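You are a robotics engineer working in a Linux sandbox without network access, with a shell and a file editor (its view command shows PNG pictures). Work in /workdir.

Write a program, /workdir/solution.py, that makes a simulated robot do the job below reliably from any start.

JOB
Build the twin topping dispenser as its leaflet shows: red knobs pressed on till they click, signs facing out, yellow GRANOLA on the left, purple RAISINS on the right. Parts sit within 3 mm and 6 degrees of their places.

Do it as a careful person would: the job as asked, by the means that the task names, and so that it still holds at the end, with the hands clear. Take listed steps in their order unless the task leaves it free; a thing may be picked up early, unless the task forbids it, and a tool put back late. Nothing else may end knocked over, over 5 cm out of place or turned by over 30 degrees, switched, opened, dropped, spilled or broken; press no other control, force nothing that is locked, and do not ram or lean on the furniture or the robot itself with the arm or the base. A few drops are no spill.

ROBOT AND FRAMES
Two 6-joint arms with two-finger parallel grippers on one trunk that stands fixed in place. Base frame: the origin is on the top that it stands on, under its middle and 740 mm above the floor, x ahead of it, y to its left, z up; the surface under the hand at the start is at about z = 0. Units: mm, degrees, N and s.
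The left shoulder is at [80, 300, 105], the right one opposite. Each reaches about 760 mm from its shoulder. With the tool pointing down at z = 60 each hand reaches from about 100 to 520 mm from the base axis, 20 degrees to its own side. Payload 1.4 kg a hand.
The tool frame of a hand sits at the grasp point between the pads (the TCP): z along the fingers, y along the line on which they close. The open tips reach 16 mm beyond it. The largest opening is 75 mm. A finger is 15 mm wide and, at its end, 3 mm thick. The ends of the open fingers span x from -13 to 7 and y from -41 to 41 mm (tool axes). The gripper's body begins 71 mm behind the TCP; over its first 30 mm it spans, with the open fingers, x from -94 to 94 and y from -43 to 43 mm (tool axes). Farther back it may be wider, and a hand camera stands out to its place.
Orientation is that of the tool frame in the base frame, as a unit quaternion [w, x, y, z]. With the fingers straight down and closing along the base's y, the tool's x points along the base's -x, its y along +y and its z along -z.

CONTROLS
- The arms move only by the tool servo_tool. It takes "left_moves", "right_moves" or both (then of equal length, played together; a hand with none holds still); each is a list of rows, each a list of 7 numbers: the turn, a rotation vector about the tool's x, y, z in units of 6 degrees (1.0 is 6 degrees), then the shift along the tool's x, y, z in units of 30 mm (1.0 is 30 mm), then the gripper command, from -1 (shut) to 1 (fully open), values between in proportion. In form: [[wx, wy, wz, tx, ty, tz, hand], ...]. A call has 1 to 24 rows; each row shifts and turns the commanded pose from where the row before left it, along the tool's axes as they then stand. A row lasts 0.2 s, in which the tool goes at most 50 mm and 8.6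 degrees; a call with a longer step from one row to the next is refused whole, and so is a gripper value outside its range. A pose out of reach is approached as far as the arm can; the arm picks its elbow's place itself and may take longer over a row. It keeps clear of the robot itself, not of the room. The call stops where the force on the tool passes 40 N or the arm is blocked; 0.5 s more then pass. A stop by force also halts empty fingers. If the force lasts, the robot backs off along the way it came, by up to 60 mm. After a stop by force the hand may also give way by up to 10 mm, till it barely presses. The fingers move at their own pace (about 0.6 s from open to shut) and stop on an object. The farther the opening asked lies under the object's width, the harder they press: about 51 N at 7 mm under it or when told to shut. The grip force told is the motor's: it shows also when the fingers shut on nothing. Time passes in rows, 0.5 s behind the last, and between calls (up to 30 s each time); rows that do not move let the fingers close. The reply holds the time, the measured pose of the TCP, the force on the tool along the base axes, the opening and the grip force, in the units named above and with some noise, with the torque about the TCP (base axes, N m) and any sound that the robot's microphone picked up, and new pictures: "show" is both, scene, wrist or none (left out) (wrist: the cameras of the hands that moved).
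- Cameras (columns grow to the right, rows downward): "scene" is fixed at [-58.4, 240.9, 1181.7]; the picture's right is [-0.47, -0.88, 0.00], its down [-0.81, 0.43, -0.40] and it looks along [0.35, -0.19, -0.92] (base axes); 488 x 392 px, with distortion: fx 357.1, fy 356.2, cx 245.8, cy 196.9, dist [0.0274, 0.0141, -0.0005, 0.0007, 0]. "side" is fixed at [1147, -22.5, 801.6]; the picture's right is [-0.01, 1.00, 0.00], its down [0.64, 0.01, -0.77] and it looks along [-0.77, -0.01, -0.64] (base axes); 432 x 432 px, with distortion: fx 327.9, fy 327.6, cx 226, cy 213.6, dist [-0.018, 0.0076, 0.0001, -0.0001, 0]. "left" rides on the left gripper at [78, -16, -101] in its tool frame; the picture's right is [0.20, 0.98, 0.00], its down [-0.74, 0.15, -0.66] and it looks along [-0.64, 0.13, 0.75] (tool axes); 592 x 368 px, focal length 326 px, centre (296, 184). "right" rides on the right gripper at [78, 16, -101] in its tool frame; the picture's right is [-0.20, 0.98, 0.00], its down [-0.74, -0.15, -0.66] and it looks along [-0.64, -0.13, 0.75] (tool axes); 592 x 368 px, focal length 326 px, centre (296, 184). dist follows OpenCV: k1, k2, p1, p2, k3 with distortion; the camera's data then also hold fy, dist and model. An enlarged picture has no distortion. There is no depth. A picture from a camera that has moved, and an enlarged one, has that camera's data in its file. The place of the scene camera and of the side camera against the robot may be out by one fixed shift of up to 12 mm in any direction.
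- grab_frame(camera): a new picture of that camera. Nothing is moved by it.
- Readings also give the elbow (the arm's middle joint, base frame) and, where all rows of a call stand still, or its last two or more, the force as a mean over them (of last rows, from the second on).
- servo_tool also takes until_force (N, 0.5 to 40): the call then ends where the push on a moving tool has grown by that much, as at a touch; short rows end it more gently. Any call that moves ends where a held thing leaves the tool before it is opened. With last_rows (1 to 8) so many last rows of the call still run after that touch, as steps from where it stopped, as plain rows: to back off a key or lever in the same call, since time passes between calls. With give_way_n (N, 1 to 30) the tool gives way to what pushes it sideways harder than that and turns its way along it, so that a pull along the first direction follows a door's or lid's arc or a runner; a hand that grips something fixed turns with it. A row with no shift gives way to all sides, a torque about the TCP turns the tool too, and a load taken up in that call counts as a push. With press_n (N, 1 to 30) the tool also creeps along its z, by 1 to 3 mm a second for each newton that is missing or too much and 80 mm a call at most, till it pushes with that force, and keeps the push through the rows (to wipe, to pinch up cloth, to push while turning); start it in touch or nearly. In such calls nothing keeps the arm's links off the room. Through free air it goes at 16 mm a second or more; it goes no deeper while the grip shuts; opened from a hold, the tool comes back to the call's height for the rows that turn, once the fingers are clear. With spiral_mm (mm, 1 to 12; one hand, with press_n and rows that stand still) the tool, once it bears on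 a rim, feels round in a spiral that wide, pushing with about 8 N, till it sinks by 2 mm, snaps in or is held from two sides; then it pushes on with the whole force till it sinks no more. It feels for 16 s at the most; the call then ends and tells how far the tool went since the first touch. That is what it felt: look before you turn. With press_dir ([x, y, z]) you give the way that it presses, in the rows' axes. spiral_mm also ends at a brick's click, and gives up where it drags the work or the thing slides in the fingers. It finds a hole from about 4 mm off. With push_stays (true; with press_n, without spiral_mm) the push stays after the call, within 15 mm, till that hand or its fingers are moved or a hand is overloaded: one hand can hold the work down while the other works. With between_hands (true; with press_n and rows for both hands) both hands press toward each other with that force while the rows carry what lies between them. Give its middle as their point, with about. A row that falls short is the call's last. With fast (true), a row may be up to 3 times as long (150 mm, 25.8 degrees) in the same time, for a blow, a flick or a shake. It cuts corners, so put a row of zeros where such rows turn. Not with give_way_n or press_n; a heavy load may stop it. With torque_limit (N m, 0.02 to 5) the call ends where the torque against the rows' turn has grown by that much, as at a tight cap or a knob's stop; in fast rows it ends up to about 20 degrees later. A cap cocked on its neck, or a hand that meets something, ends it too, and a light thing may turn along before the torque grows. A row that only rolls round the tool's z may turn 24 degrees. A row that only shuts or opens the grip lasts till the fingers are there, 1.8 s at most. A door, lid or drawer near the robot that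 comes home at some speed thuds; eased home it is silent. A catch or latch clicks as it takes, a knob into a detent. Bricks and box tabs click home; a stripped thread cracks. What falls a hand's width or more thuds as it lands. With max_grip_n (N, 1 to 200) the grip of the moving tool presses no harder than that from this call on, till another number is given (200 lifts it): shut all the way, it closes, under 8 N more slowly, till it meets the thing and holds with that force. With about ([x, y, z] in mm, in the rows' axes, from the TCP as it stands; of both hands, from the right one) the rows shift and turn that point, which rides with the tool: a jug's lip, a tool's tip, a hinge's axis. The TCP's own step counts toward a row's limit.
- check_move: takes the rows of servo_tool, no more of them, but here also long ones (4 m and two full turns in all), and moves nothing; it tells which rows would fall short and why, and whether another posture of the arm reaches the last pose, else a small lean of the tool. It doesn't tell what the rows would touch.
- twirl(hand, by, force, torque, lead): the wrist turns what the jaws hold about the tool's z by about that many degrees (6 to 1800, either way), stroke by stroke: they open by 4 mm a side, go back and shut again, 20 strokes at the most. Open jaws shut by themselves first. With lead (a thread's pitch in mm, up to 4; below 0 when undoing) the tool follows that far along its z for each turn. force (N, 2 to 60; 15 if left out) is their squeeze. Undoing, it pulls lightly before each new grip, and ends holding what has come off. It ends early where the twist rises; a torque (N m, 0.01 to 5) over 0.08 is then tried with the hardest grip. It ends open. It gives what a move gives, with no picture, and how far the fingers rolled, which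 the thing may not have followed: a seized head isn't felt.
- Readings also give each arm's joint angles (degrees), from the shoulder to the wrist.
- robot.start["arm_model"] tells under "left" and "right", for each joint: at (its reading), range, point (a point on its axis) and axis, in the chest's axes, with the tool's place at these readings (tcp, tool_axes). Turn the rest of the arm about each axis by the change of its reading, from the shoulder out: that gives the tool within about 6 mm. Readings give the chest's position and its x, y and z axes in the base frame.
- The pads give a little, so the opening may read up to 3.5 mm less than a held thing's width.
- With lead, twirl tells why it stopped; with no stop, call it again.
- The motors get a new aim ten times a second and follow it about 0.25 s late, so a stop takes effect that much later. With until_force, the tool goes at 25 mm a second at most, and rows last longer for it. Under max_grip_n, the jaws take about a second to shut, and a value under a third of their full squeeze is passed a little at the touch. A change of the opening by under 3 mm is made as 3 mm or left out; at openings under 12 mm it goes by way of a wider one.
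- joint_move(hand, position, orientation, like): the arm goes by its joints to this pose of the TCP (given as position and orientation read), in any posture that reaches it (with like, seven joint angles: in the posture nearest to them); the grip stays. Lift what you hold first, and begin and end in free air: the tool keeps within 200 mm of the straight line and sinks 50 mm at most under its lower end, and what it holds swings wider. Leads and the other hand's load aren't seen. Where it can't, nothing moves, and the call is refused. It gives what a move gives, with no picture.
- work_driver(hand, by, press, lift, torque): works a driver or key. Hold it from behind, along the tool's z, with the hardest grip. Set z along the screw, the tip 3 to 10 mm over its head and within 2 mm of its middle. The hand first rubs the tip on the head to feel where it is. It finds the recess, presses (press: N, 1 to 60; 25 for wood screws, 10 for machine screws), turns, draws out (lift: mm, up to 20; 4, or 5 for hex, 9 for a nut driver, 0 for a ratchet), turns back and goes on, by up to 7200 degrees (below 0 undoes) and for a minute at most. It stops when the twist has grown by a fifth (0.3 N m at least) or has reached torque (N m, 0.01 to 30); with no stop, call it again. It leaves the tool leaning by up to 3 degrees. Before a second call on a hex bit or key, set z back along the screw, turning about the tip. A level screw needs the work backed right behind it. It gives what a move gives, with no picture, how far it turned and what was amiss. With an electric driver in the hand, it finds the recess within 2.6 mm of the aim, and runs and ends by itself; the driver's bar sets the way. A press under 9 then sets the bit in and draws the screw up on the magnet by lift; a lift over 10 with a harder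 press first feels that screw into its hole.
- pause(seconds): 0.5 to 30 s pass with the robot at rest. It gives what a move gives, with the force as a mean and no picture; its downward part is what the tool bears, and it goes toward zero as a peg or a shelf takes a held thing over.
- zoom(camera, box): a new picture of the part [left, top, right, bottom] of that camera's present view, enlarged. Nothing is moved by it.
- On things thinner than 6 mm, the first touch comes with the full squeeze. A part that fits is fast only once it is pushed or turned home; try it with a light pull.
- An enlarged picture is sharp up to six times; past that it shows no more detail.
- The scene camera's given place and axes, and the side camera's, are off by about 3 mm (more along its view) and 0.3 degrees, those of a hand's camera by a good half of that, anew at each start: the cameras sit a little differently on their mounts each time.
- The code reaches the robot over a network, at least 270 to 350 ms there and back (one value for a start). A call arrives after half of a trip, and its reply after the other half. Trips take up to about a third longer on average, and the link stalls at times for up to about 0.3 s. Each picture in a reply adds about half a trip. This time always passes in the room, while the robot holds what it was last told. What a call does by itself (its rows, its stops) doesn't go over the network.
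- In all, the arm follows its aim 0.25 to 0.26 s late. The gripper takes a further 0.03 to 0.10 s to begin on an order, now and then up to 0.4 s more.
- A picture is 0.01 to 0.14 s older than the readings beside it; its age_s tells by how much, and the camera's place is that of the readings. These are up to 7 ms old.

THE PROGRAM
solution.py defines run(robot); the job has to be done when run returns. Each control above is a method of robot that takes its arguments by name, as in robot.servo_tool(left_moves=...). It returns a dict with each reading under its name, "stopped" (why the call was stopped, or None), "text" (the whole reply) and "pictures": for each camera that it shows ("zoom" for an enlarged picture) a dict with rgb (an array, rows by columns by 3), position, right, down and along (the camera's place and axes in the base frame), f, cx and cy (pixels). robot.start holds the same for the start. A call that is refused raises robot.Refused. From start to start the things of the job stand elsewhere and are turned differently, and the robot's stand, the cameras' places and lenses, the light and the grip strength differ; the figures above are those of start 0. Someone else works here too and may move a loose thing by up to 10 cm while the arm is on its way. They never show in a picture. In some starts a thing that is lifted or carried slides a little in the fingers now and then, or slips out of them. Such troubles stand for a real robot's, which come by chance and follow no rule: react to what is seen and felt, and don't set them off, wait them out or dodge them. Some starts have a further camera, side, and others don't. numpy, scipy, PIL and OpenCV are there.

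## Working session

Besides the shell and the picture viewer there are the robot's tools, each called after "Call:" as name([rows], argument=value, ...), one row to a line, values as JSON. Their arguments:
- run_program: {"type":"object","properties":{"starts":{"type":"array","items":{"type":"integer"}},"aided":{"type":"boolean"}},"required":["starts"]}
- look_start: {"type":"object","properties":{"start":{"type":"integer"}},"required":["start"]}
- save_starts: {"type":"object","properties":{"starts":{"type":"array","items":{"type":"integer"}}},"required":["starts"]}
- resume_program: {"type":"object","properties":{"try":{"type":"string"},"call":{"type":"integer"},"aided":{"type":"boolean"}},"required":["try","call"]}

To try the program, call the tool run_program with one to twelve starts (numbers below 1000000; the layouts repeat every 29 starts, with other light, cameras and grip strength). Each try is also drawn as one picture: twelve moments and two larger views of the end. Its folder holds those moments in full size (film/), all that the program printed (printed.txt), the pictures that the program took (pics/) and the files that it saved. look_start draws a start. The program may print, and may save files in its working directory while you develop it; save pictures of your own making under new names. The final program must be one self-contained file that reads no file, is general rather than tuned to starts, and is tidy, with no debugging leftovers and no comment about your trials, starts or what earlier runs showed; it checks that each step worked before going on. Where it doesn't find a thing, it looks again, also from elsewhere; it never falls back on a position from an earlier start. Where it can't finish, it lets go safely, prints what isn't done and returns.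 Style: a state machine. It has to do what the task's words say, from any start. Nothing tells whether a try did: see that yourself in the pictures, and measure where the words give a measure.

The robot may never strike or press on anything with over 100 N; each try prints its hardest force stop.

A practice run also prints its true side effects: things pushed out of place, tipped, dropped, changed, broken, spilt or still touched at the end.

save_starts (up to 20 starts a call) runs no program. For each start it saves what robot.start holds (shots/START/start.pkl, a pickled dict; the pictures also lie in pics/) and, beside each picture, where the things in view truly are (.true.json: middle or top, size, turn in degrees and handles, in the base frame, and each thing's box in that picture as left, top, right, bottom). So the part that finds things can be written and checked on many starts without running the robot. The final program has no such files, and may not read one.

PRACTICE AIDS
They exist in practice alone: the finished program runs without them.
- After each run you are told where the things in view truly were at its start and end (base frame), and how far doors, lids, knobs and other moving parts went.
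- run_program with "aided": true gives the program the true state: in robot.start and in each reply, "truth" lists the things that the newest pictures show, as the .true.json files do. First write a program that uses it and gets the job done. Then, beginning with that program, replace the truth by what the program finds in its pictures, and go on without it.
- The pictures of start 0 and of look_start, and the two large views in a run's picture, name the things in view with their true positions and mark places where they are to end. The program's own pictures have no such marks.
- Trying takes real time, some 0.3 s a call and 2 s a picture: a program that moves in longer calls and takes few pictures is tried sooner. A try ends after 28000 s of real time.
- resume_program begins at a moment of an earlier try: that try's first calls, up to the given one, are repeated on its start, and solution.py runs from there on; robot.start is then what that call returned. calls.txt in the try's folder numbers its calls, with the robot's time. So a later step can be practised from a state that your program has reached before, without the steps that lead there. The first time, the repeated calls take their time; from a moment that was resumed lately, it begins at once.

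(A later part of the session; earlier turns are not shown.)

```bash
cd /workdir; cat src/i_sight.py
```

```text
# ---------------------------------------------------------------- finding things and keeping track of them

TABLE_LOW, TABLE_HIGH = np.array([-60.0, -840.0]), np.array([760.0, 840.0])
ON_TABLE = (0.05, 0.05, 2.5, 2.0, 2.0, 0.05)
SHIFTED = (0.05, 0.05, 7, 7, 7, 0.05)
IN_HAND = (1.2, 2.0, 1.2, 1.0, 0.5, 1.0)
SLID = (1.5, 14, 1.5, 4, 0.5, 5)
SEATED = (0.7, 0.7, 1.5, 1.0, 1.0, 1.0)
ASKEW = (4, 4, 4, 2, 2, 6)
PROPPED = (9, 9, 7, 7, 7, 9)
PINNED = (0.05, 0.05, 0.05, 0.3, 0.3, 0.3)
LEDGES = (10, 85)
FOUND, PRESENT, BEARING, PROOF = 0.72, 0.17, 0.23, 0.4
CONVINCING = {"stand": 0.26, "pan": 0.26, "rack": 0.3, "hopper": 0.2, "leaflet": 0.2}


class Match(typing.NamedTuple):
    """How well a thing fits the pictures in a pose, and how much speaks for that pose in all."""

    worth: float
    weight: float
    pose: np.ndarray


class Lost(Setback):
    def __init__(self, thing):
        super().__init__(f"the {thing.kind.name} isn't where it was")
        self.thing = thing


def table_points(step):
    """Points of the table that an arm can reach."""
    points = np.mgrid[TABLE_LOW[0]:TABLE_HIGH[0]:step, TABLE_LOW[1]:TABLE_HIGH[1]:step, 0:1].reshape(3, -1).T
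    return points[np.hypot(points[:, 0] - 60, np.abs(points[:, 1]) - 300) < 730]


class Search:
    """Slides a shape's edges and colour over the table as one view shows it, block by block and level by level."""

    LEVEL, BLOCK, RIM = 15.0, 420.0, 270.0

    def __init__(self, view, cell, area=None):
        self.view, self.cell, self.layers, self.maps = view, cell, {}, {}
        self.area = table_points(40)[view.shows(table_points(40))] if area is None else area
        self.low = TABLE_LOW - self.RIM
        self.grid = np.moveaxis(np.mgrid[tuple(slice(a, b, cell) for a, b in zip(self.low, TABLE_HIGH + 2 * self.RIM))], 0, -1)

    def layer(self, level, channel):
        """Edges of one direction, or one tint, as they would lie at the height of a level."""
        if level not in self.maps:
            pixels, depth = self.view.project(np.dstack([self.grid, np.full(self.grid.shape[:2], level * self.LEVEL)]))
            pixels = np.where(depth[..., None] > 20, pixels, -9).clip(-9, 9999).round().astype(np.int16)
            blocked = cv2.remap(self.view.sight, pixels, None, cv2.INTER_NEAREST) < depth
            self.maps[level] = np.where(blocked[..., None], np.int16(-9), pixels)
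        if (level, channel) not in self.layers:
            if isinstance(channel, str):
                colours = cv2.remap(cv2.blur(self.view.rgb, (3, 3)), self.maps[level], None, cv2.INTER_NEAREST)
                layer = 100 * self.view.likeness(colours, channel) * (self.maps[level][..., 0] >= 0)
            else:
                image = self.view.edge_maps(3 if self.cell < 4 else 5)[channel]
                layer = cv2.remap(image.view(np.uint8), self.maps[level], None, cv2.INTER_NEAREST).view(np.int8)
            self.layers[level, channel] = layer.astype(np.int8)
        return self.layers[level, channel]

    def tally(self, points, channels, count):
        """The mean over the points of their layers, for each shift of them within a block."""
        eye = self.view.camera.pose[:3, 3]
        levels = np.round(points[:, 2] / self.LEVEL).astype(int)
        slid = eye + (points - eye) * ((eye[2] - levels * self.LEVEL) / (eye[2] - points[:, 2]))[:, None]
        cells = np.round((slid[:, :2] - self.low) / self.cell).astype(int) - count // 2
        cells, total = cells.clip(0, np.array(self.grid.shape[:2]) - count), np.zeros((count, count), np.int16)
        for (i, j), level, channel in zip(cells.tolist(), levels.tolist(), channels):
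            total += self.layer(level, channel)[i:i + count, j:j + count]
        return total / np.float32(100 * len(points))

    def candidates(self, kind, rests):
        """Likely poses, the best first. The leaflet is taken to face the robot."""
        shape, view, found, large = kind.shape, self.view, [], kind.name == "leaflet"
        size = min(self.BLOCK, 0.4 * view.camera.pose[2, 3])
        count = int(size / self.cell) + 2
        middles = np.unique((self.area[:, :2] - TABLE_LOW) // size, axis=0)
        for (x, y), rest in itertools.product(TABLE_LOW + (middles + 0.5) * size, rests):
            period = kind.period(rest)
            yaws = np.linspace(0, period, int(np.radians(period) * shape.radius / (2.0 * self.cell)) + 1, endpoint=False)
            best, best_yaw = np.full((count, count), -1, np.float32), np.zeros((count, count))
            for yaw in yaws if period > 20 else [0]:
                node = Node(flat(x, y, yaw) @ rest, shape=shape)
                if large and node.pose[0, 1] < 0.5:
                    continue
                index = facing_edges(view, node, shape.radius * view.f / (9 * norm(view.camera.pose[:3, 3] - (x, y, 0))))
                eye = apply(inv(node.pose), view.camera.pose[:3, 3])
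                index = index[~shape.hides(eye, shape.points[index] + 0.3 * shape.out[index])]
                if len(index) < 8:
                    continue
                points, _, normal, _ = edge_geometry(view, node, index[np.argsort(shape.rank[index])[:90]])
                inside, around = (self.tally(p, [shape.tint] * len(p), count)
                                  for p in (apply(node.pose, shape.inner[:40 if large else 14]), view.surroundings(node)))
                variety = min(0.4 + 4 * np.linalg.eigvalsh(normal.T @ normal / len(normal))[0], 1)
                score = variety * self.tally(points, direction_bins(normal).tolist(), count) + 0.35 * (inside - around)
                best_yaw[score > best] = yaw
                best = np.maximum(best, score)
            peaks = (best == ndimage.maximum_filter(best, int(shape.radius / self.cell / 2) + 3)) & (best > 0.15)
            steps = (np.arange(count) - count // 2) * self.cell
            found += [(best[i, j], flat(x + steps[i], y + steps[j], best_yaw[i, j]) @ rest) for i, j in np.argwhere(peaks)]
        return sorted(found, key=lambda pair: -pair[0])


class Sight:
    """Fits the things on the bench to what the cameras show."""

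    def __init__(self, bench):
        self.bench, self.rig, self.belief = bench, bench.rig, bench.rig.belief
        self.views, self.overview, self.phantoms = [], None, []

    def hiders(self, but=None):
        return [t for t in self.bench.things if t is not but] + [f for arm in self.rig.arms.values() for f in arm.fingers]

    def middles(self):
        return np.array([t.middle for t in self.bench.things])

    def missing(self):
        return [name for name, count in STOCK.items() if len(self.bench.all(name)) < count]

    def trial(self, views, kind, pose, spread, about, but=None):
        """Fit a thing of that kind near a pose, with the cameras as they are."""
        belief, node = Belief(), Node(pose, shape=kind.shape)
        belief.doubt(node, spread, about=about)
        fit = Fit(belief, views, [node], self.hiders(but))
        for view in views if spread is PROPPED else views[:1]:
            fit.align(view, [node])
        return node, fit.refine()

    def dropped(self, kind):
        return any(t.kind is kind and t.handled for t in self.bench.lost)

    def find(self, view):
        """Add what the view shows of the missing things. Those that were handled may have fallen over, or onto others."""
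        searches = {cell: Search(view, cell) for cell in (3.0, 6.0)}
        for name in self.missing():
            kind = self.bench.kinds[name]
            search = searches[6.0 if kind.shape.radius > 120 else 3.0]
            if name == "rack":
                signs = [t for t in self.bench.things if t.kind.name in SIGNS and t.parent is None]
                poses = [(0.5, sign.pose @ shift(0, y, -4)) for sign in signs for y in (-26, 26)]
            else:
                poses = search.candidates(kind, kind.rests if self.dropped(kind) else [kind.delivered])
            rated = [self.rate([view], kind, *pair) for pair in [p for p in poses[:80] if self.plausible(view, kind, p[1])][:8]]
            for worth, _, pose in sorted(rated, key=lambda match: -match.worth):
                likely = worth * self.disfavour(pose) > FOUND * kind.clarity ** 0.5
                if likely and name in self.missing() and self.plausible(view, kind, pose):
                    self.add(kind, pose)
            if self.dropped(kind) and self.bench.all("stand"):
                rated = [match for match in self.propped([view], kind, self.ledges(search, kind))
                         if match.worth * self.disfavour(match.pose) > CONVINCING.get(name, 0.42)]
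                if rated:
                    self.add(kind, max(rated, key=lambda match: match.weight * self.disfavour(match.pose)).pose)

    def ledges(self, search, kind):
        """The seats of a part, and its likely poses above the table."""
        rests = [moved(rest, height * Z) for rest in kind.rests for height in LEDGES]
        seats = [self.bench.seat(kind, station) for station in range(2)]
        return seats + [pose for _, pose in search.candidates(kind, rests)[:80]]

    def distinct(self, kind, pose, but):
        """Whether a pose is another than that of a known thing of this kind."""
        middle = apply(pose, kind.shape.middle)
        return all(norm(t.middle - middle) > 0.7 * kind.shape.radius for t in self.bench.all(kind.name) if t is not but)

    def borne(self, kind, pose, but, within):
        """Whether a part about touches another thing, without lying in it or in the table."""
        others, balls = [t for t in self.bench.things if t is not but], carry(pose, skin_balls(kind.shape))
        theirs = np.vstack([carry(t.pose, skin_balls(t.shape)) for t in others])
        gap = min(thing_gaps(balls, others).min(), thing_gaps(theirs, [Thing(kind, pose)]).min())
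        return -within < min(gap, balls[:, 2].min()) and gap < within + 3 and self.distinct(kind, pose, but)

    def propped(self, views, kind, poses, but=None):
        """Free fits to the first of these poses in which something bears the part. One view tells little of its height."""
        poses = itertools.islice((pose for pose in poses if self.borne(kind, pose, but, 10)), 14)
        rated = [self.rate(views, kind, 0, pose, but, PROPPED) for pose in poses]
        return [match for match in rated if self.borne(kind, match.pose, but, 4 if len(views) > 1 else 10)]

    def disfavour(self, pose):
        """Less is expected of a spot for each find there that came to nothing."""
        return 0.8 ** sum(norm(pose[:2, 3] - spot) < 30 for spot in self.phantoms)

    def convinces(self, thing, fit):
        """Edges and colour have to agree, but glare may wash out the colour of a thing whose edges leave no doubt."""
        if thing.kind.name not in ("rack", *SIGNS) and fit.evidence(thing) > 32 and fit.support[thing] > PROOF:
            return True
        least = CONVINCING.get(thing.kind.name, 0.42) * self.disfavour(thing.pose)
        return self.rate(self.views[:1], thing.kind, 0, thing.pose, thing).worth > least

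    def reconsider(self, thing, views):
        """A thing that fell may lie on another side than it seemed from afar, or on another thing."""
        kind, search = thing.kind, Search(views[0], 3.0, thing.middle + 50 * COMPASS)
        lying, raised = ([pose for pose in poses if norm((apply(pose, kind.shape.middle) - thing.middle)[:2]) < 60
                          and self.distinct(kind, pose, thing)]
                         for poses in ([pose for _, pose in search.candidates(kind, kind.rests)], self.ledges(search, kind)))
        best = max((self.rate(views, kind, 0, pose, thing) for pose in (thing.pose, *lying[:10])),
                   key=lambda match: match.weight * (1.15 if match.pose[2, 2] > 0.999 else 1))
        rated = [best, *self.propped(views, kind, [thing.pose, best.pose, *raised], thing)]
        thing.lie_at(max(rated, key=lambda match: match.weight * (1.2 if match is best else 1)).pose)
        thing.fell = False
        self.unsettle(thing)

    def add(self, kind, pose):
        """Put a thing on the bench; a lost one of its kind comes back with all that rides on it."""
        lost = [t for t in self.bench.lost if t.kind is kind]
        thing = max(lost, key=lambda t: t.handled) if lost else Thing(kind, pose)
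        if lost:
            self.bench.lost.remove(thing)
            thing.fell = thing.handled
            if kind.name in ("stand", *SIGNS):
                pose = min(pose, pose @ HALF_TURN, key=lambda T: apart(T, thing.pose)[1])
            if kind.name in SIGNS and pose[2, 2] < 0.9:
                pose = min(pose, pose @ hinged(kind.shape.middle, Y, 180), key=lambda T: apart(T, thing.pose)[0])
        thing.lie_at(pose)
        thing.proven = False
        self.bench.things.append(thing)
        self.unsettle(thing)

    def forget(self, thing):
        if thing in self.bench.things:
            self.bench.things.remove(thing)
            self.bench.lost.append(thing)
            if not thing.proven and not any(t.parent is thing for t in self.bench.things):
                self.phantoms.append(thing.pose[:2, 3])
        thing.station = None

    def rate(self, views, kind, score, pose, but=None, spread=None):
        """The best match, in edges and colour, of a thing of that kind near a pose."""
        rated, slide = [], max(3, kind.shape.radius / 25)
        spread, vivid = spread or (0.05, 0.05, 3, slide, slide, 0.05), 0.6 if kind.shape.tint in (*HUES, "paper") else 0.3
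        for look in kind.looks:
            node, fit = self.trial(views, kind, pose @ look, spread, shift(pose[:3, 3]), but)
            support = fit.support[node] * min(fit.seen[node] / max(20, 0.4 * kind.shape.radius), 1)
            tint = 0.3 + 0.7 * ramp(views[0].tint_of(node, self.hiders(but)), 0.1, vivid)
            rated.append(Match((score + support) * tint, fit.evidence(node) * tint, node.pose))
        return max(rated, key=lambda match: match.worth)

    def plausible(self, view, kind, pose):
        """A part is within reach and has table around it, and nothing lies within another thing."""
        if kind.holds and np.hypot(pose[0, 3] - 60, abs(pose[1, 3]) - 300) > 700:
            return False
        if kind.holds and view.share(view.surroundings(Node(pose, shape=kind.shape)), "grey", []) < 0.35:
            return False
        balls, middle = carry(pose, skin_balls(kind.shape)), apply(pose, kind.shape.middle)
        others = [t for t in self.bench.things
                  if not {kind.name, t.kind.name} <= {"rack", *SIGNS} and t.parent not in self.bench.lost]
        inside = [np.all(np.abs(apply(inv(t.pose), middle) - t.shape.middle) < (t.shape.upper - t.shape.lower) / 2)
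                  for t in others if t.kind.name not in ("stand", "pan")]
        return not any(inside) and thing_gaps(balls, others).min() > -0.5 \
            and ball_gaps(balls, self.rig.blockers(None)).min() > -25

    def fit(self, views):
        fit = Fit(self.belief, views, self.bench.things, self.hiders())
        for view in views:
            fit.align(view, self.bench.things)
        return fit.refine((10, 5, 3))

    def audit(self, views, thing):
        """Add the views' evidence for each way round that a loose thing might be to what earlier ones gave,
        and turn it if another way leads."""
        looks = thing.looks
        if len(looks) == 1 or thing.station is not None or any(t.parent is thing for t in self.bench.things):
            return
        spread = PINNED if thing.kind.holds else ON_TABLE
        trials = [self.trial(views, thing.kind, thing.pose @ look, spread, shift(thing.middle), thing) for look in looks]
        votes = thing.votes + np.array([fit.evidence(node) for node, fit in trials])
        best = votes.argmax() if votes.max() > votes[0] + 6 else 0
        thing.votes, thing.looks = np.roll(votes, -best), list(inv(looks[best]) @ np.roll(looks, -best, 0))
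        if best:
            thing.pose, thing.tumbled = trials[best][0].pose, thing.tumbled or looks[best][2, 2] < 0
            self.unsettle(thing)

    def lettering(self, camera, sign):
        """Which face of a sign a camera has before it (-1 front, 1 back), and how many times streakier than its plain
        top its middle is. That is None if the face doesn't show well."""
        line = unit(apply(inv(sign.pose), self.rig.cameras[camera].pose[:3, 3]) - sign.shape.middle)
        face = np.sign(line[1])
        points = apply(sign.pose, np.array([(x, 2.2 * face, z) for z in range(14, 32) for x in np.arange(-18, 18, 0.25)]))
        view = self.rig.view(camera, apply(sign.pose, 1.5 * sign.shape.hull - 0.5 * sign.shape.middle))
        if view is None or abs(line[1]) < 0.4 or view.shows(points).mean() < 0.9 \
                or obscured(view.camera.pose[:3, 3], points[::6], self.hiders(sign)).mean() > 0.1:
            return face, None
        pixels = np.float32(view.project(points)[0]).reshape(18, -1, 2)
        rows = cv2.remap(view.levels(), pixels, None, cv2.INTER_LINEAR, borderMode=cv2.BORDER_REPLICATE).mean(2)
        streaks = (ndimage.gaussian_filter1d(rows, 1.5) - ndimage.gaussian_filter1d(rows, 7)).std(1)
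        return face, np.sort(streaks[:8])[-3] / (np.median(streaks[11:]) + 0.5)

    def doubts(self, thing):
        """The frame in which a thing may have moved, by how much it usually has, and by how much at worst."""
        if thing.parent is None:
            return shift(thing.pose[:3, 3]), ON_TABLE, SHIFTED
        if thing.carried:
            return thing.parent.pose @ shift(PAD), IN_HAND, SLID
        return shift(thing.middle), SEATED, ASKEW

    def unsettle(self, thing):
        about, usual, _ = self.doubts(thing)
        self.belief.doubt(thing, usual, about=about)

    def follow_stand(self, fit):
        """A push may have slid the stand. Gives the fit, or a new one with the stand where it is found nearby."""
        for stand in self.bench.all("stand"):
            if fit.lacks(stand, 60, 0.33):
                fit.undo()
                orders = [fit.views[k:] + fit.views[:k] for k in range(len(fit.views))]
                trials = [self.trial(views, stand.kind, stand.pose, SHIFTED, shift(stand.pose[:3, 3]), stand) for views in orders]
                node, trial = max(trials, key=lambda pair: pair[1].support[pair[0]])
                if trial.support[node] > fit.support[stand] + 0.12:
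                    stand.pose = node.pose
                    self.unsettle(stand)
                return self.fit(fit.views)
        return fit

    def study(self, views, suspect=None):
        """Fit all things to the views. Gives the fit and, if the suspect rather seems to have been shifted, the
        change that this takes."""
        fit, change = self.follow_stand(self.fit(views)), None
        if suspect is not None:
            about, _, worst = self.doubts(suspect)
            floor, best = -np.inf, 1.1 * fit.evidence(suspect) + 1.5
            misfits = suspect.kind.misfits if isinstance(suspect.parent, Thing) else suspect.kind.misfits[:1]
            guesses = [suspect.pose @ misfit for misfit in misfits]
            if suspect.station is not None:
                seat = suspect.kind.twin(self.bench.seat(suspect.kind, suspect.station), suspect.pose)
                floor, guesses = seat[2, 3] - 2, guesses + [seat]
            for guess in guesses:
                node, trial = self.trial(views, suspect.kind, guess, worst, about, suspect)
                if trial.evidence(node) > best and node.pose[2, 3] > floor:
                    way, angle = apart(node.pose, suspect.pose)
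                    best, change = trial.evidence(node), inv(suspect.pose) @ node.pose if way > 1.5 or angle > 2 else None
        return fit, change

    def far_views(self, thing, arm):
        """Enlarged views of a thing from the two cameras, besides the arm's own, that see it best."""
        points = apply(thing.pose, thing.shape.skin)
        frame = np.vstack([points, thing.middle + 48 * np.vstack([np.eye(3), -np.eye(3)])])
        shares = {c: self.rig.sees(c, points) for c in self.rig.cameras if c != arm.name}
        best = sorted(shares, key=lambda c: -shares[c])[:2]
        return list(filter(None, [self.rig.view(c, frame) for c in best if shares[c] > 0.3]))

    def look(self, thing, arm, afar=False):
        """Look at a thing with an arm's camera and, if wanted or needed, with the others that see it."""
        for each in self.bench.things:
            about, usual, _ = self.doubts(each)
            self.belief.doubt(each, np.multiply(usual, 0.2 if usual is IN_HAND else 0.04), 1.0, about)
        views = self.views = [self.rig.view(arm.name)]
        if not afar:
            fit, change = self.study(views, thing)
            if change is None and fit.evidence(thing) > 7:
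                return self.conclude(fit, thing)
            fit.undo()
        views += self.far_views(thing, arm)
        fit, change = self.study(views, thing)
        if change is not None:
            fit.undo()
            thing.local = thing.local @ change
            self.unsettle(thing)
            fit = self.fit(views)
        if thing.carried and len(views) > 1 and self.cross_check(views[1:], thing):
            fit = self.fit(views)
        return self.conclude(fit, thing)

    def cross_check(self, views, load):
        """One edge of a thin part is easily taken for the next, and its own hand's camera hardly tells how far off
        the work is. Shift the hand if the views from the side ask for that, and tell whether they did."""
        (here, tied), (there, free) = (self.trial(views, load.kind, load.pose, spread, shift(load.middle), load)
                                       for spread in (PINNED, np.multiply(PINNED, 10)))
        if free.evidence(there) < 1.15 * tied.evidence(here) + 3:
            return False
        hand = load.parent
        hand.pose = moved(hand.pose, apply(there.pose, load.shape.middle) - load.middle)
        self.belief.doubt(hand, WOBBLE, 1.0)
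        self.unsettle(load)
        return True

    def conclude(self, fit, thing):
        """The thing and the stand have to be there. Other things that don't show where they should are to be proven anew."""
        for each, least in ((thing, 15), *((stand, 60) for stand in self.bench.all("stand"))):
            if fit.lacks(each, least, PRESENT * each.kind.clarity):
                fit.undo()
                raise Lost(each)
        for each in fit.things:
            bears = each.station is not None and each.kind.name in BASES
            floor = BEARING if bears else PRESENT * (each.parent is None and each.kind.clarity == 1)
            each.proven &= each is thing or not fit.lacks(each, 60 + 140 * bears, floor)
        self.accept(fit)
        self.audit(fit.views, thing)
        return fit

    def accept(self, fit):
        """Take a fit to close views for good. It proves the things that it shows clearly."""
        fit.accept()
        for thing in fit.things:
            thing.proven |= fit.seen[thing] > 25 and fit.support[thing] > PROOF * thing.kind.clarity and not thing.fell

    def chart(self):
        self.bench.chart.update(self.overview, self.bench.things)
```

View /workdir/runs/048_start146/film.png

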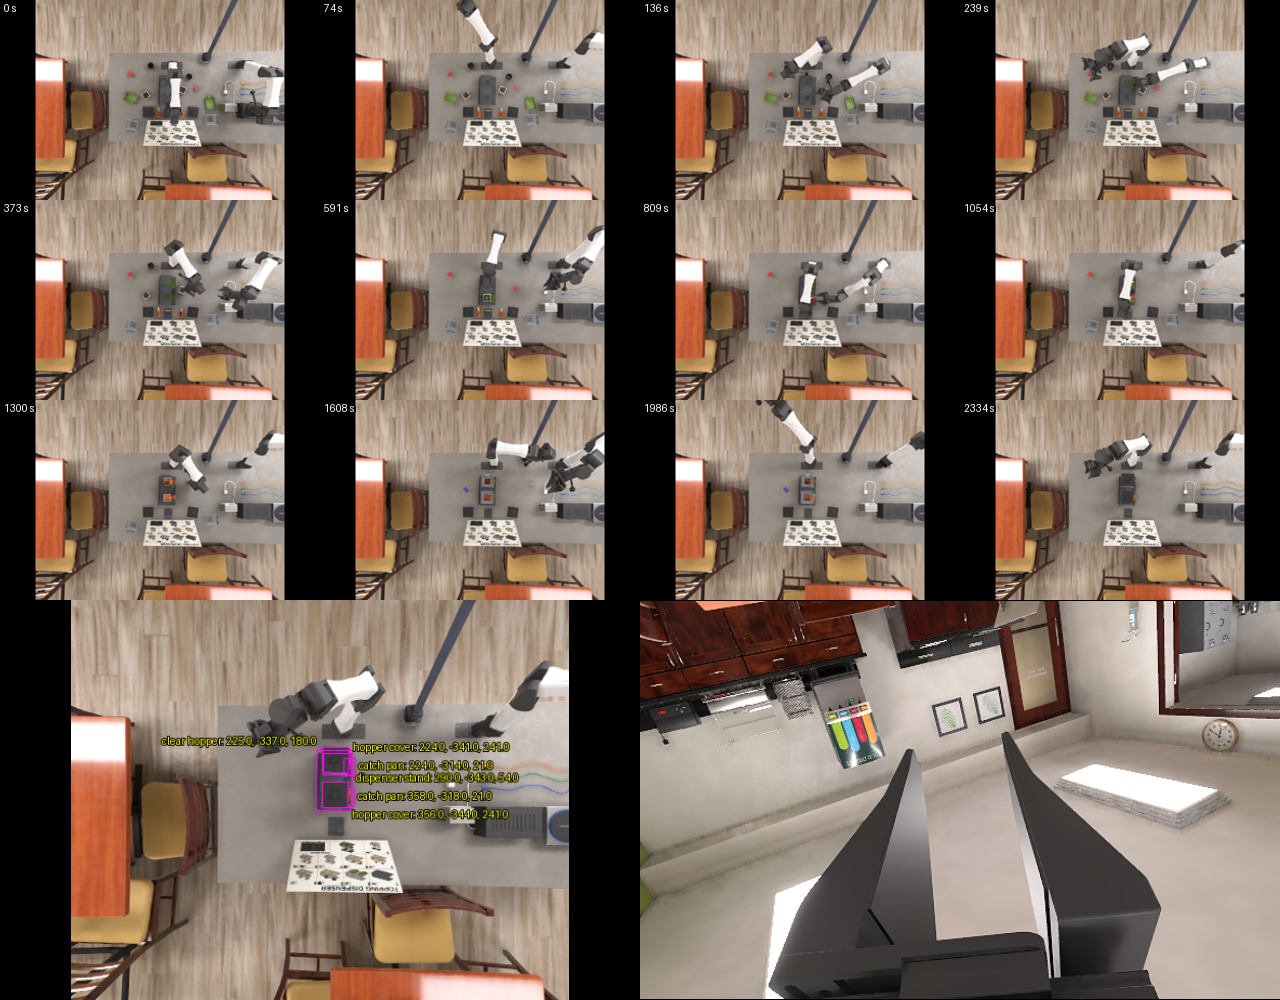

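View /workdir/runs/048_start147/film.png

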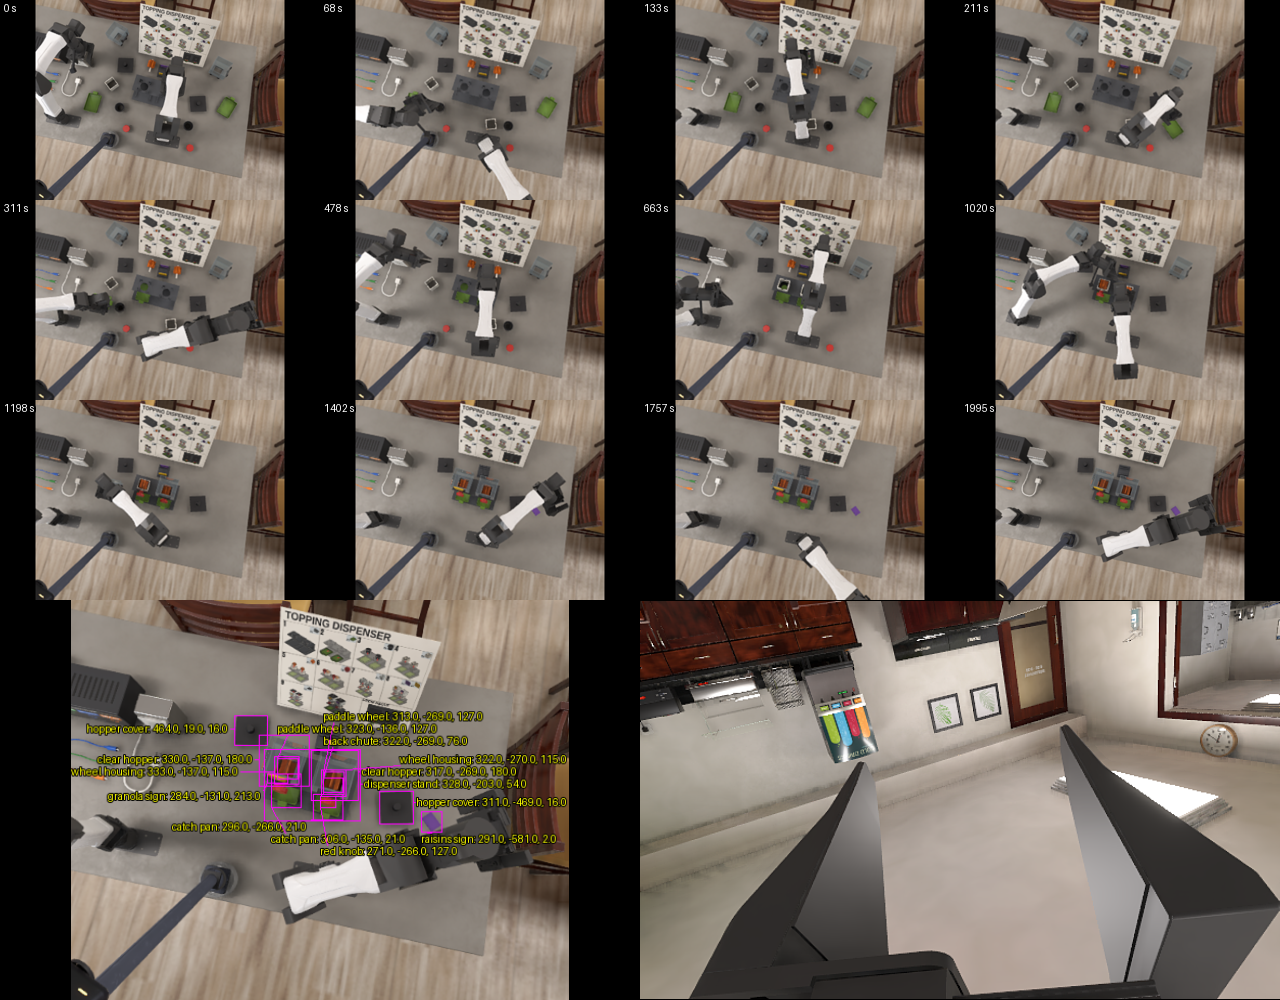

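```bash
cd /workdir; cat src/g_kinds.py
```

```text
# ---------------------------------------------------------------- how each kind of part is held and put in

PAD = np.array([-2.0, 0.0, 8.0])


def pinch(point, axis, width, cost=0.0, depth=PAD[2]):
    """Holds (tool pose in the part, width, cost) that close along an axis on a point, from all around that axis."""
    axis = unit(axis)
    first = unit(cross(axis, X if abs(axis[2]) > 0.9 else Z))
    frame = axes_pose(point, first, axis, cross(first, axis))
    return [(frame @ flip @ lean @ shift(-PAD[0], 0, -depth), width, cost) for flip in turns(Z, 2) for lean in turns(Y, 40)]


def pushes(point, lowest, cost):
    """Holds in which the fingertips, a little apart, stand before a point to push it along y."""
    holds = []
    for lean, side, roll in itertools.product(range(0, 61, 15), range(-60, 61, 20), turns(Z, 8)):
        tool = turn(X, 180 + lean) @ turn(Y, side) @ roll
        x, y, z, r = carry(tool, both_fingers(NARROWEST)).T
        rise = lowest - (z - r).min()
        first = np.argmax(np.where(z + rise - r < 2 * point[2] - lowest, y + r, -np.inf))
        holds.append((moved(tool, (point[0] - x[first], point[1] - 1 - y[first] - r[first], rise)), 0.0, cost))
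    return holds


def shallow(point, axis, width, face, cost):
    """Holds that close along an axis on a flat thing and reach almost through to its far face, at point."""
    holds = []
    for tool, _, _ in pinch(point, axis, width):
        tips = carry(tool, FINGER_BALLS * (1, 0, 1, 1))
        first = tips[np.argmin(tips[:, :3] @ face - tips[:, 3])]
        holds += [(moved(tool, point + first[3] * face - first[:3]), width, cost)] * int(tool[:3, 2] @ face < -0.75)
    return holds


def closes_on(shape, tool, width):
    """Whether the fingers shut on a hold without meeting a wider piece of the shape first."""
    balls = carry(tool, both_fingers(spare(width, letting_go=True)))
    return (shape.distance(balls[:, :3]) - balls[:, 3]).min() > 0.7


def downward(heights, drops=(0,), forward=0):
    """Ways straight down, one for each height at which the part may be let go, there so far toward the front."""
    return [[*((0, 0, h) for h in heights), (0, -forward, drop)] for drop in drops]


SIGNS, BASES = ("granola", "raisins"), ("housing", "hopper")
HALF_TURN = turn(Z, 180)
LOOKALIKES = {"stand": [HALF_TURN], "pan": [HALF_TURN], "housing": [turn(Z, 90)], "wheel": [HALF_TURN],
              "hopper": list(turns(Z, 4)[1:])}
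UPSIDE_DOWN = {"housing": [hinged((0, 0, 20), axis, 180) for axis in (X, unit(X + Y))]}

PLAY = {"pan": (2.2, 7, 4), "chute": (1.5, 1.5, 5), "housing": (2, 2, 4), "wheel": (1.8, 1.4, 4), "knob": (1.3, 4, 1.3),
        "hopper": (2, 2, 4), "granola": (1.3, 2, 4), "raisins": (1.3, 2, 4), "cover": (2.4, 2.4, 4)}
THRUST = np.array([0, 1, -0.55])
FALLS = {"pan": [(182.9, 0)], "chute": [(180, 0), (76.2, 0)], "housing": [(180, 0), (90, 0), (0, 90)], "wheel": [(-58, 0)],
         "knob": [(61, 0), (180, 0)], "hopper": [(180, 0), (-90, 0), (0, 90), (0, -90), (96, 0)],
         "granola": [(90, 0), (-90, 0)], "raisins": [(90, 0), (-90, 0)], "cover": [(151, 0), (180, 0)]}
SPINS = {"chute": Z, "knob": Z, "wheel": Y}
WEIGHTS = {"hopper": 1.3, "granola": 0.1, "raisins": 0.1}
CLARITY = {"hopper": 0.64, "leaflet": 0.8}
LEANS = {"pan": hinged((0, 52, 0), X, -1.8), **dict.fromkeys(SIGNS, hinged((0, 2, 0), X, 4))}
MISFITS = {"pan": [shift(0, -4, 0), shift(0, -9, 0), shift(0, 3, 0) @ hinged((0, -52, 0), X, 4.4),
                   shift(3.5, 0, 0) @ hinged((-37, 0, 0), Y, -4.3), shift(-3.5, 0, 0) @ hinged((37, 0, 0), Y, 4.3)],
           "wheel": [shift(0, 0, 4), shift(0, 0, 9), turn(Y, 20), turn(Y, 40)],
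           **dict.fromkeys(SIGNS, [shift(0, 0, 12), shift(0, 0, 25)])}


class Kind:
    """Each way lists offsets from the seat: those where the part is lined up, one just inside the base part,
    and the one where it is let go."""

    def __init__(self, name, shape, symmetry=None, holds=(), seat=None, base=None, ways=()):
        self.name, self.shape, self.seat, self.base = name, shape, seat, base
        self.symmetry = np.eye(4)[None] if symmetry is None else symmetry
        self.looks = [np.eye(4)] + LOOKALIKES.get(name, [])
        self.misfits = [np.eye(4)] + MISFITS.get(name, [shift(0, 0, 4), shift(0, 0, 9)])
        self.weight, self.lean, self.clarity = WEIGHTS.get(name, 0.5), LEANS.get(name, np.eye(4)), CLARITY.get(name, 1)
        self.ways = np.array(ways, float)
        rests = [turn(X, a) @ turn(Y, b) for a, b in [(0, 0), *FALLS.get(name, [])]]
        self.rests = [moved(R, -Z * apply(R, shape.hull)[:, 2].min()) for R in rests]
        self.perches = self.rests[:2 if name == "knob" else 1]
        self.delivered = moved(self.rests[0], 4 * Z * (name in SIGNS))
        twins = {min(map(tuple, (self.symmetry @ hold[0] + 1e-4).round(1).reshape(-1, 16))): hold for hold in holds}
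        self.holds = [hold for hold in twins.values() if closes_on(shape, *hold[:2])]
        self.play, self.spin = np.array(PLAY.get(name, (1, 1, 1))), SPINS.get(name, np.zeros(3))
        self.pushes = [] if name != "pan" else pushes((0, shape.lower[1], 14), 8, 0) \
            + [h for x in (-28, 28) for h in pushes((x, -54.4, 14), 8, 4)]
        self.lead = shape.skin[shape.skin[:, 2] < 26]

    def period(self, rest):
        """The turn on the table after which the thing looks the same again."""
        return 360 / np.isclose((rest @ self.symmetry @ inv(rest))[:, 2, 2], 1).sum()

    def twin(self, pose, like):
        """Of the poses that look the same as this one, the one nearest to like."""
        twins = pose @ self.symmetry
        best = twins[np.argmax((twins[:, :3, :3] * like[:3, :3]).sum((1, 2)))]
        return best @ turn(self.spin * rotvec(inv(best) @ like))


def make_kinds():
    """A chute is left at the front of its hole, where its rim has to bear the housing with the knob's weight."""
    quarters = turns(Z, 4)[:, :3, :3]
    pan = pinch((0, -65.5, 16), X, 27.2, 0, 10) + pinch((0, 53.2, 13), Y, 2.4, 1, 10) \
        + [h for x in (-38.8, 38.8) for y in (0, -37) for h in pinch((x, y, 14), X, 2.4, 1 - y / 37, 10)] \
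        + [h for x in (-24, 24) for h in pinch((x, -53.2, 13), Y, 2.4, 2, 10)]
    housing = pinch((0, 0, 28), X, 58) + pinch((0, 0, 22), Y, 58, 1) + pinch((27.5, 0, 33), X, 3, 4) \
        + [h for x in (-15, 15) for h in pinch((x, 27.5, 34), Y, 3, 6, 10)]
    wheel = pinch((0, 0, 17), X, 24.6) + pinch((9.25, 0, 16), Y, 44, 2, 10) + pinch((0, -41, 0), X, 10, 1.5)
    hopper = [h for R in quarters for y in (-27, 0, 27) for h in pinch(R @ (46.75, y, 94), R @ X, 2.5, abs(y) / 15)]
    sign = pinch((0, 0, 33), Y, 4, 0.5, 11) + pinch((0, 0, 32), X, 50, 0, 11) \
        + [h for side in (1, -1) for h in shallow(np.array([0, -1.4 * side, 29]), X, 50, side * Y, 3)]
    cover = [h for a in range(0, 90, 18) for h in pinch((0, 0, 23), turn(Z, a)[:3, 0], 23.4, 0, 9)]
    along_wall = [[(0, -11, 42), (0, -0.2, 29), (0, -0.2, 20.5), (0, 0.6, drop)] for drop in (14, 17, 20)]
    signs = [Kind(name, sign_shape(tint), None, sign, shift(0, -50.7, 195), "hopper", along_wall)
             for name, tint in zip(SIGNS, ("yellow", "purple"))]
    under_shelf = [[(x, y, z), (0, short, z), (0, short, 10), (0, short, drop), (0, end, drop)]
                   for x, y in ((0, -87), (-120, -25), (120, -25)) for z in (18, 40)
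                   for short, end, drop in ((-8, 1.5, 0.7), (-20, -17, 1.5))]
    kinds = [
        Kind("stand", stand_shape()), Kind("rack", rack_shape(), turns(Z, 2)), Kind("leaflet", leaflet_shape()),
        Kind("pan", pan_shape(), None, pan, shift(0, -18.7, 9.8), None, under_shelf),
        Kind("chute", chute_shape(), turns(Z, 24), pinch((0, 0, 33), X, 57) + pinch((0, 0, 17), X, 43.4, 2),
             shift(0, 0, 57.4), None, downward((62, 31, 23), (0, 8, 12, 16), 0.9)),
        Kind("housing", housing_shape(), turns(Z, 2), housing, shift(0, 0, 95.4), None, downward((32, 16, 6), (0, 3))),
        Kind("wheel", wheel_shape(), turns(Y, 6), wheel, shift(0, 0, 127.6), "housing", downward((44, 19.5, 7), (0, 3))),
        Kind("knob", knob_shape(), turns(Z, 24), pinch((0, 0, 22), X, 40.8) + pinch((0, 0, 22), X, 40.8, 5, 12),
             shift(0, -38.5, 127.6) @ ALONG_Y, "wheel", [[(0, -y, 0) for y in (32, 18, 9, 4)]]),
        Kind("hopper", hopper_shape(), None, hopper, shift(0, 0, 127.6), "housing", downward((34, 11.5, 2))),
        *signs,
        Kind("cover", cover_shape(), turns(Z, 4), cover, shift(0, 0, 226.6), "hopper", downward((24, 10, 3), (0, 2)))]
    return {kind.name: kind for kind in kinds}


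STOCK = {"leaflet": 1, "stand": 1, "pan": 2, "wheel": 2, "knob": 2, "granola": 1, "raisins": 1, "rack": 1, "housing": 2,
         "cover": 2, "chute": 2, "hopper": 2}
STEPS = (("pan", "pan"), ("chute", "chute"), ("housing", "housing"), ("wheel", "wheel"), ("knob", "knob"),
         ("hopper", "hopper"), SIGNS, ("cover", "cover"))


class Thing(Node):
    """A thing that lies on the table, rides in a hand, or sits at a station of the stand."""

    def __init__(self, kind, pose):
        super().__init__(pose, shape=kind.shape)
        self.kind, self.station, self.relays, self.looks, self.votes = kind, None, 0, kind.looks, 0
        self.handled = self.fell = self.tumbled = self.unread = self.proven = self.passed = self.stuck = self.fast = False

    def lie_at(self, pose):
        self.ride_on(None, pose)
        self.tumbled, self.unread = pose[2, 2] < 0.9, self.kind.name in SIGNS
        self.looks, self.votes = self.kind.looks + UPSIDE_DOWN.get(self.kind.name, []) * self.fell, 0

    def ride_on(self, parent, pose):
        self.parent = parent
        self.pose = pose

    @property
    def carried(self):
        return self.parent is not None and not isinstance(self.parent, Thing)

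    @property
    def middle(self):
        return apply(self.pose, self.shape.middle)
```

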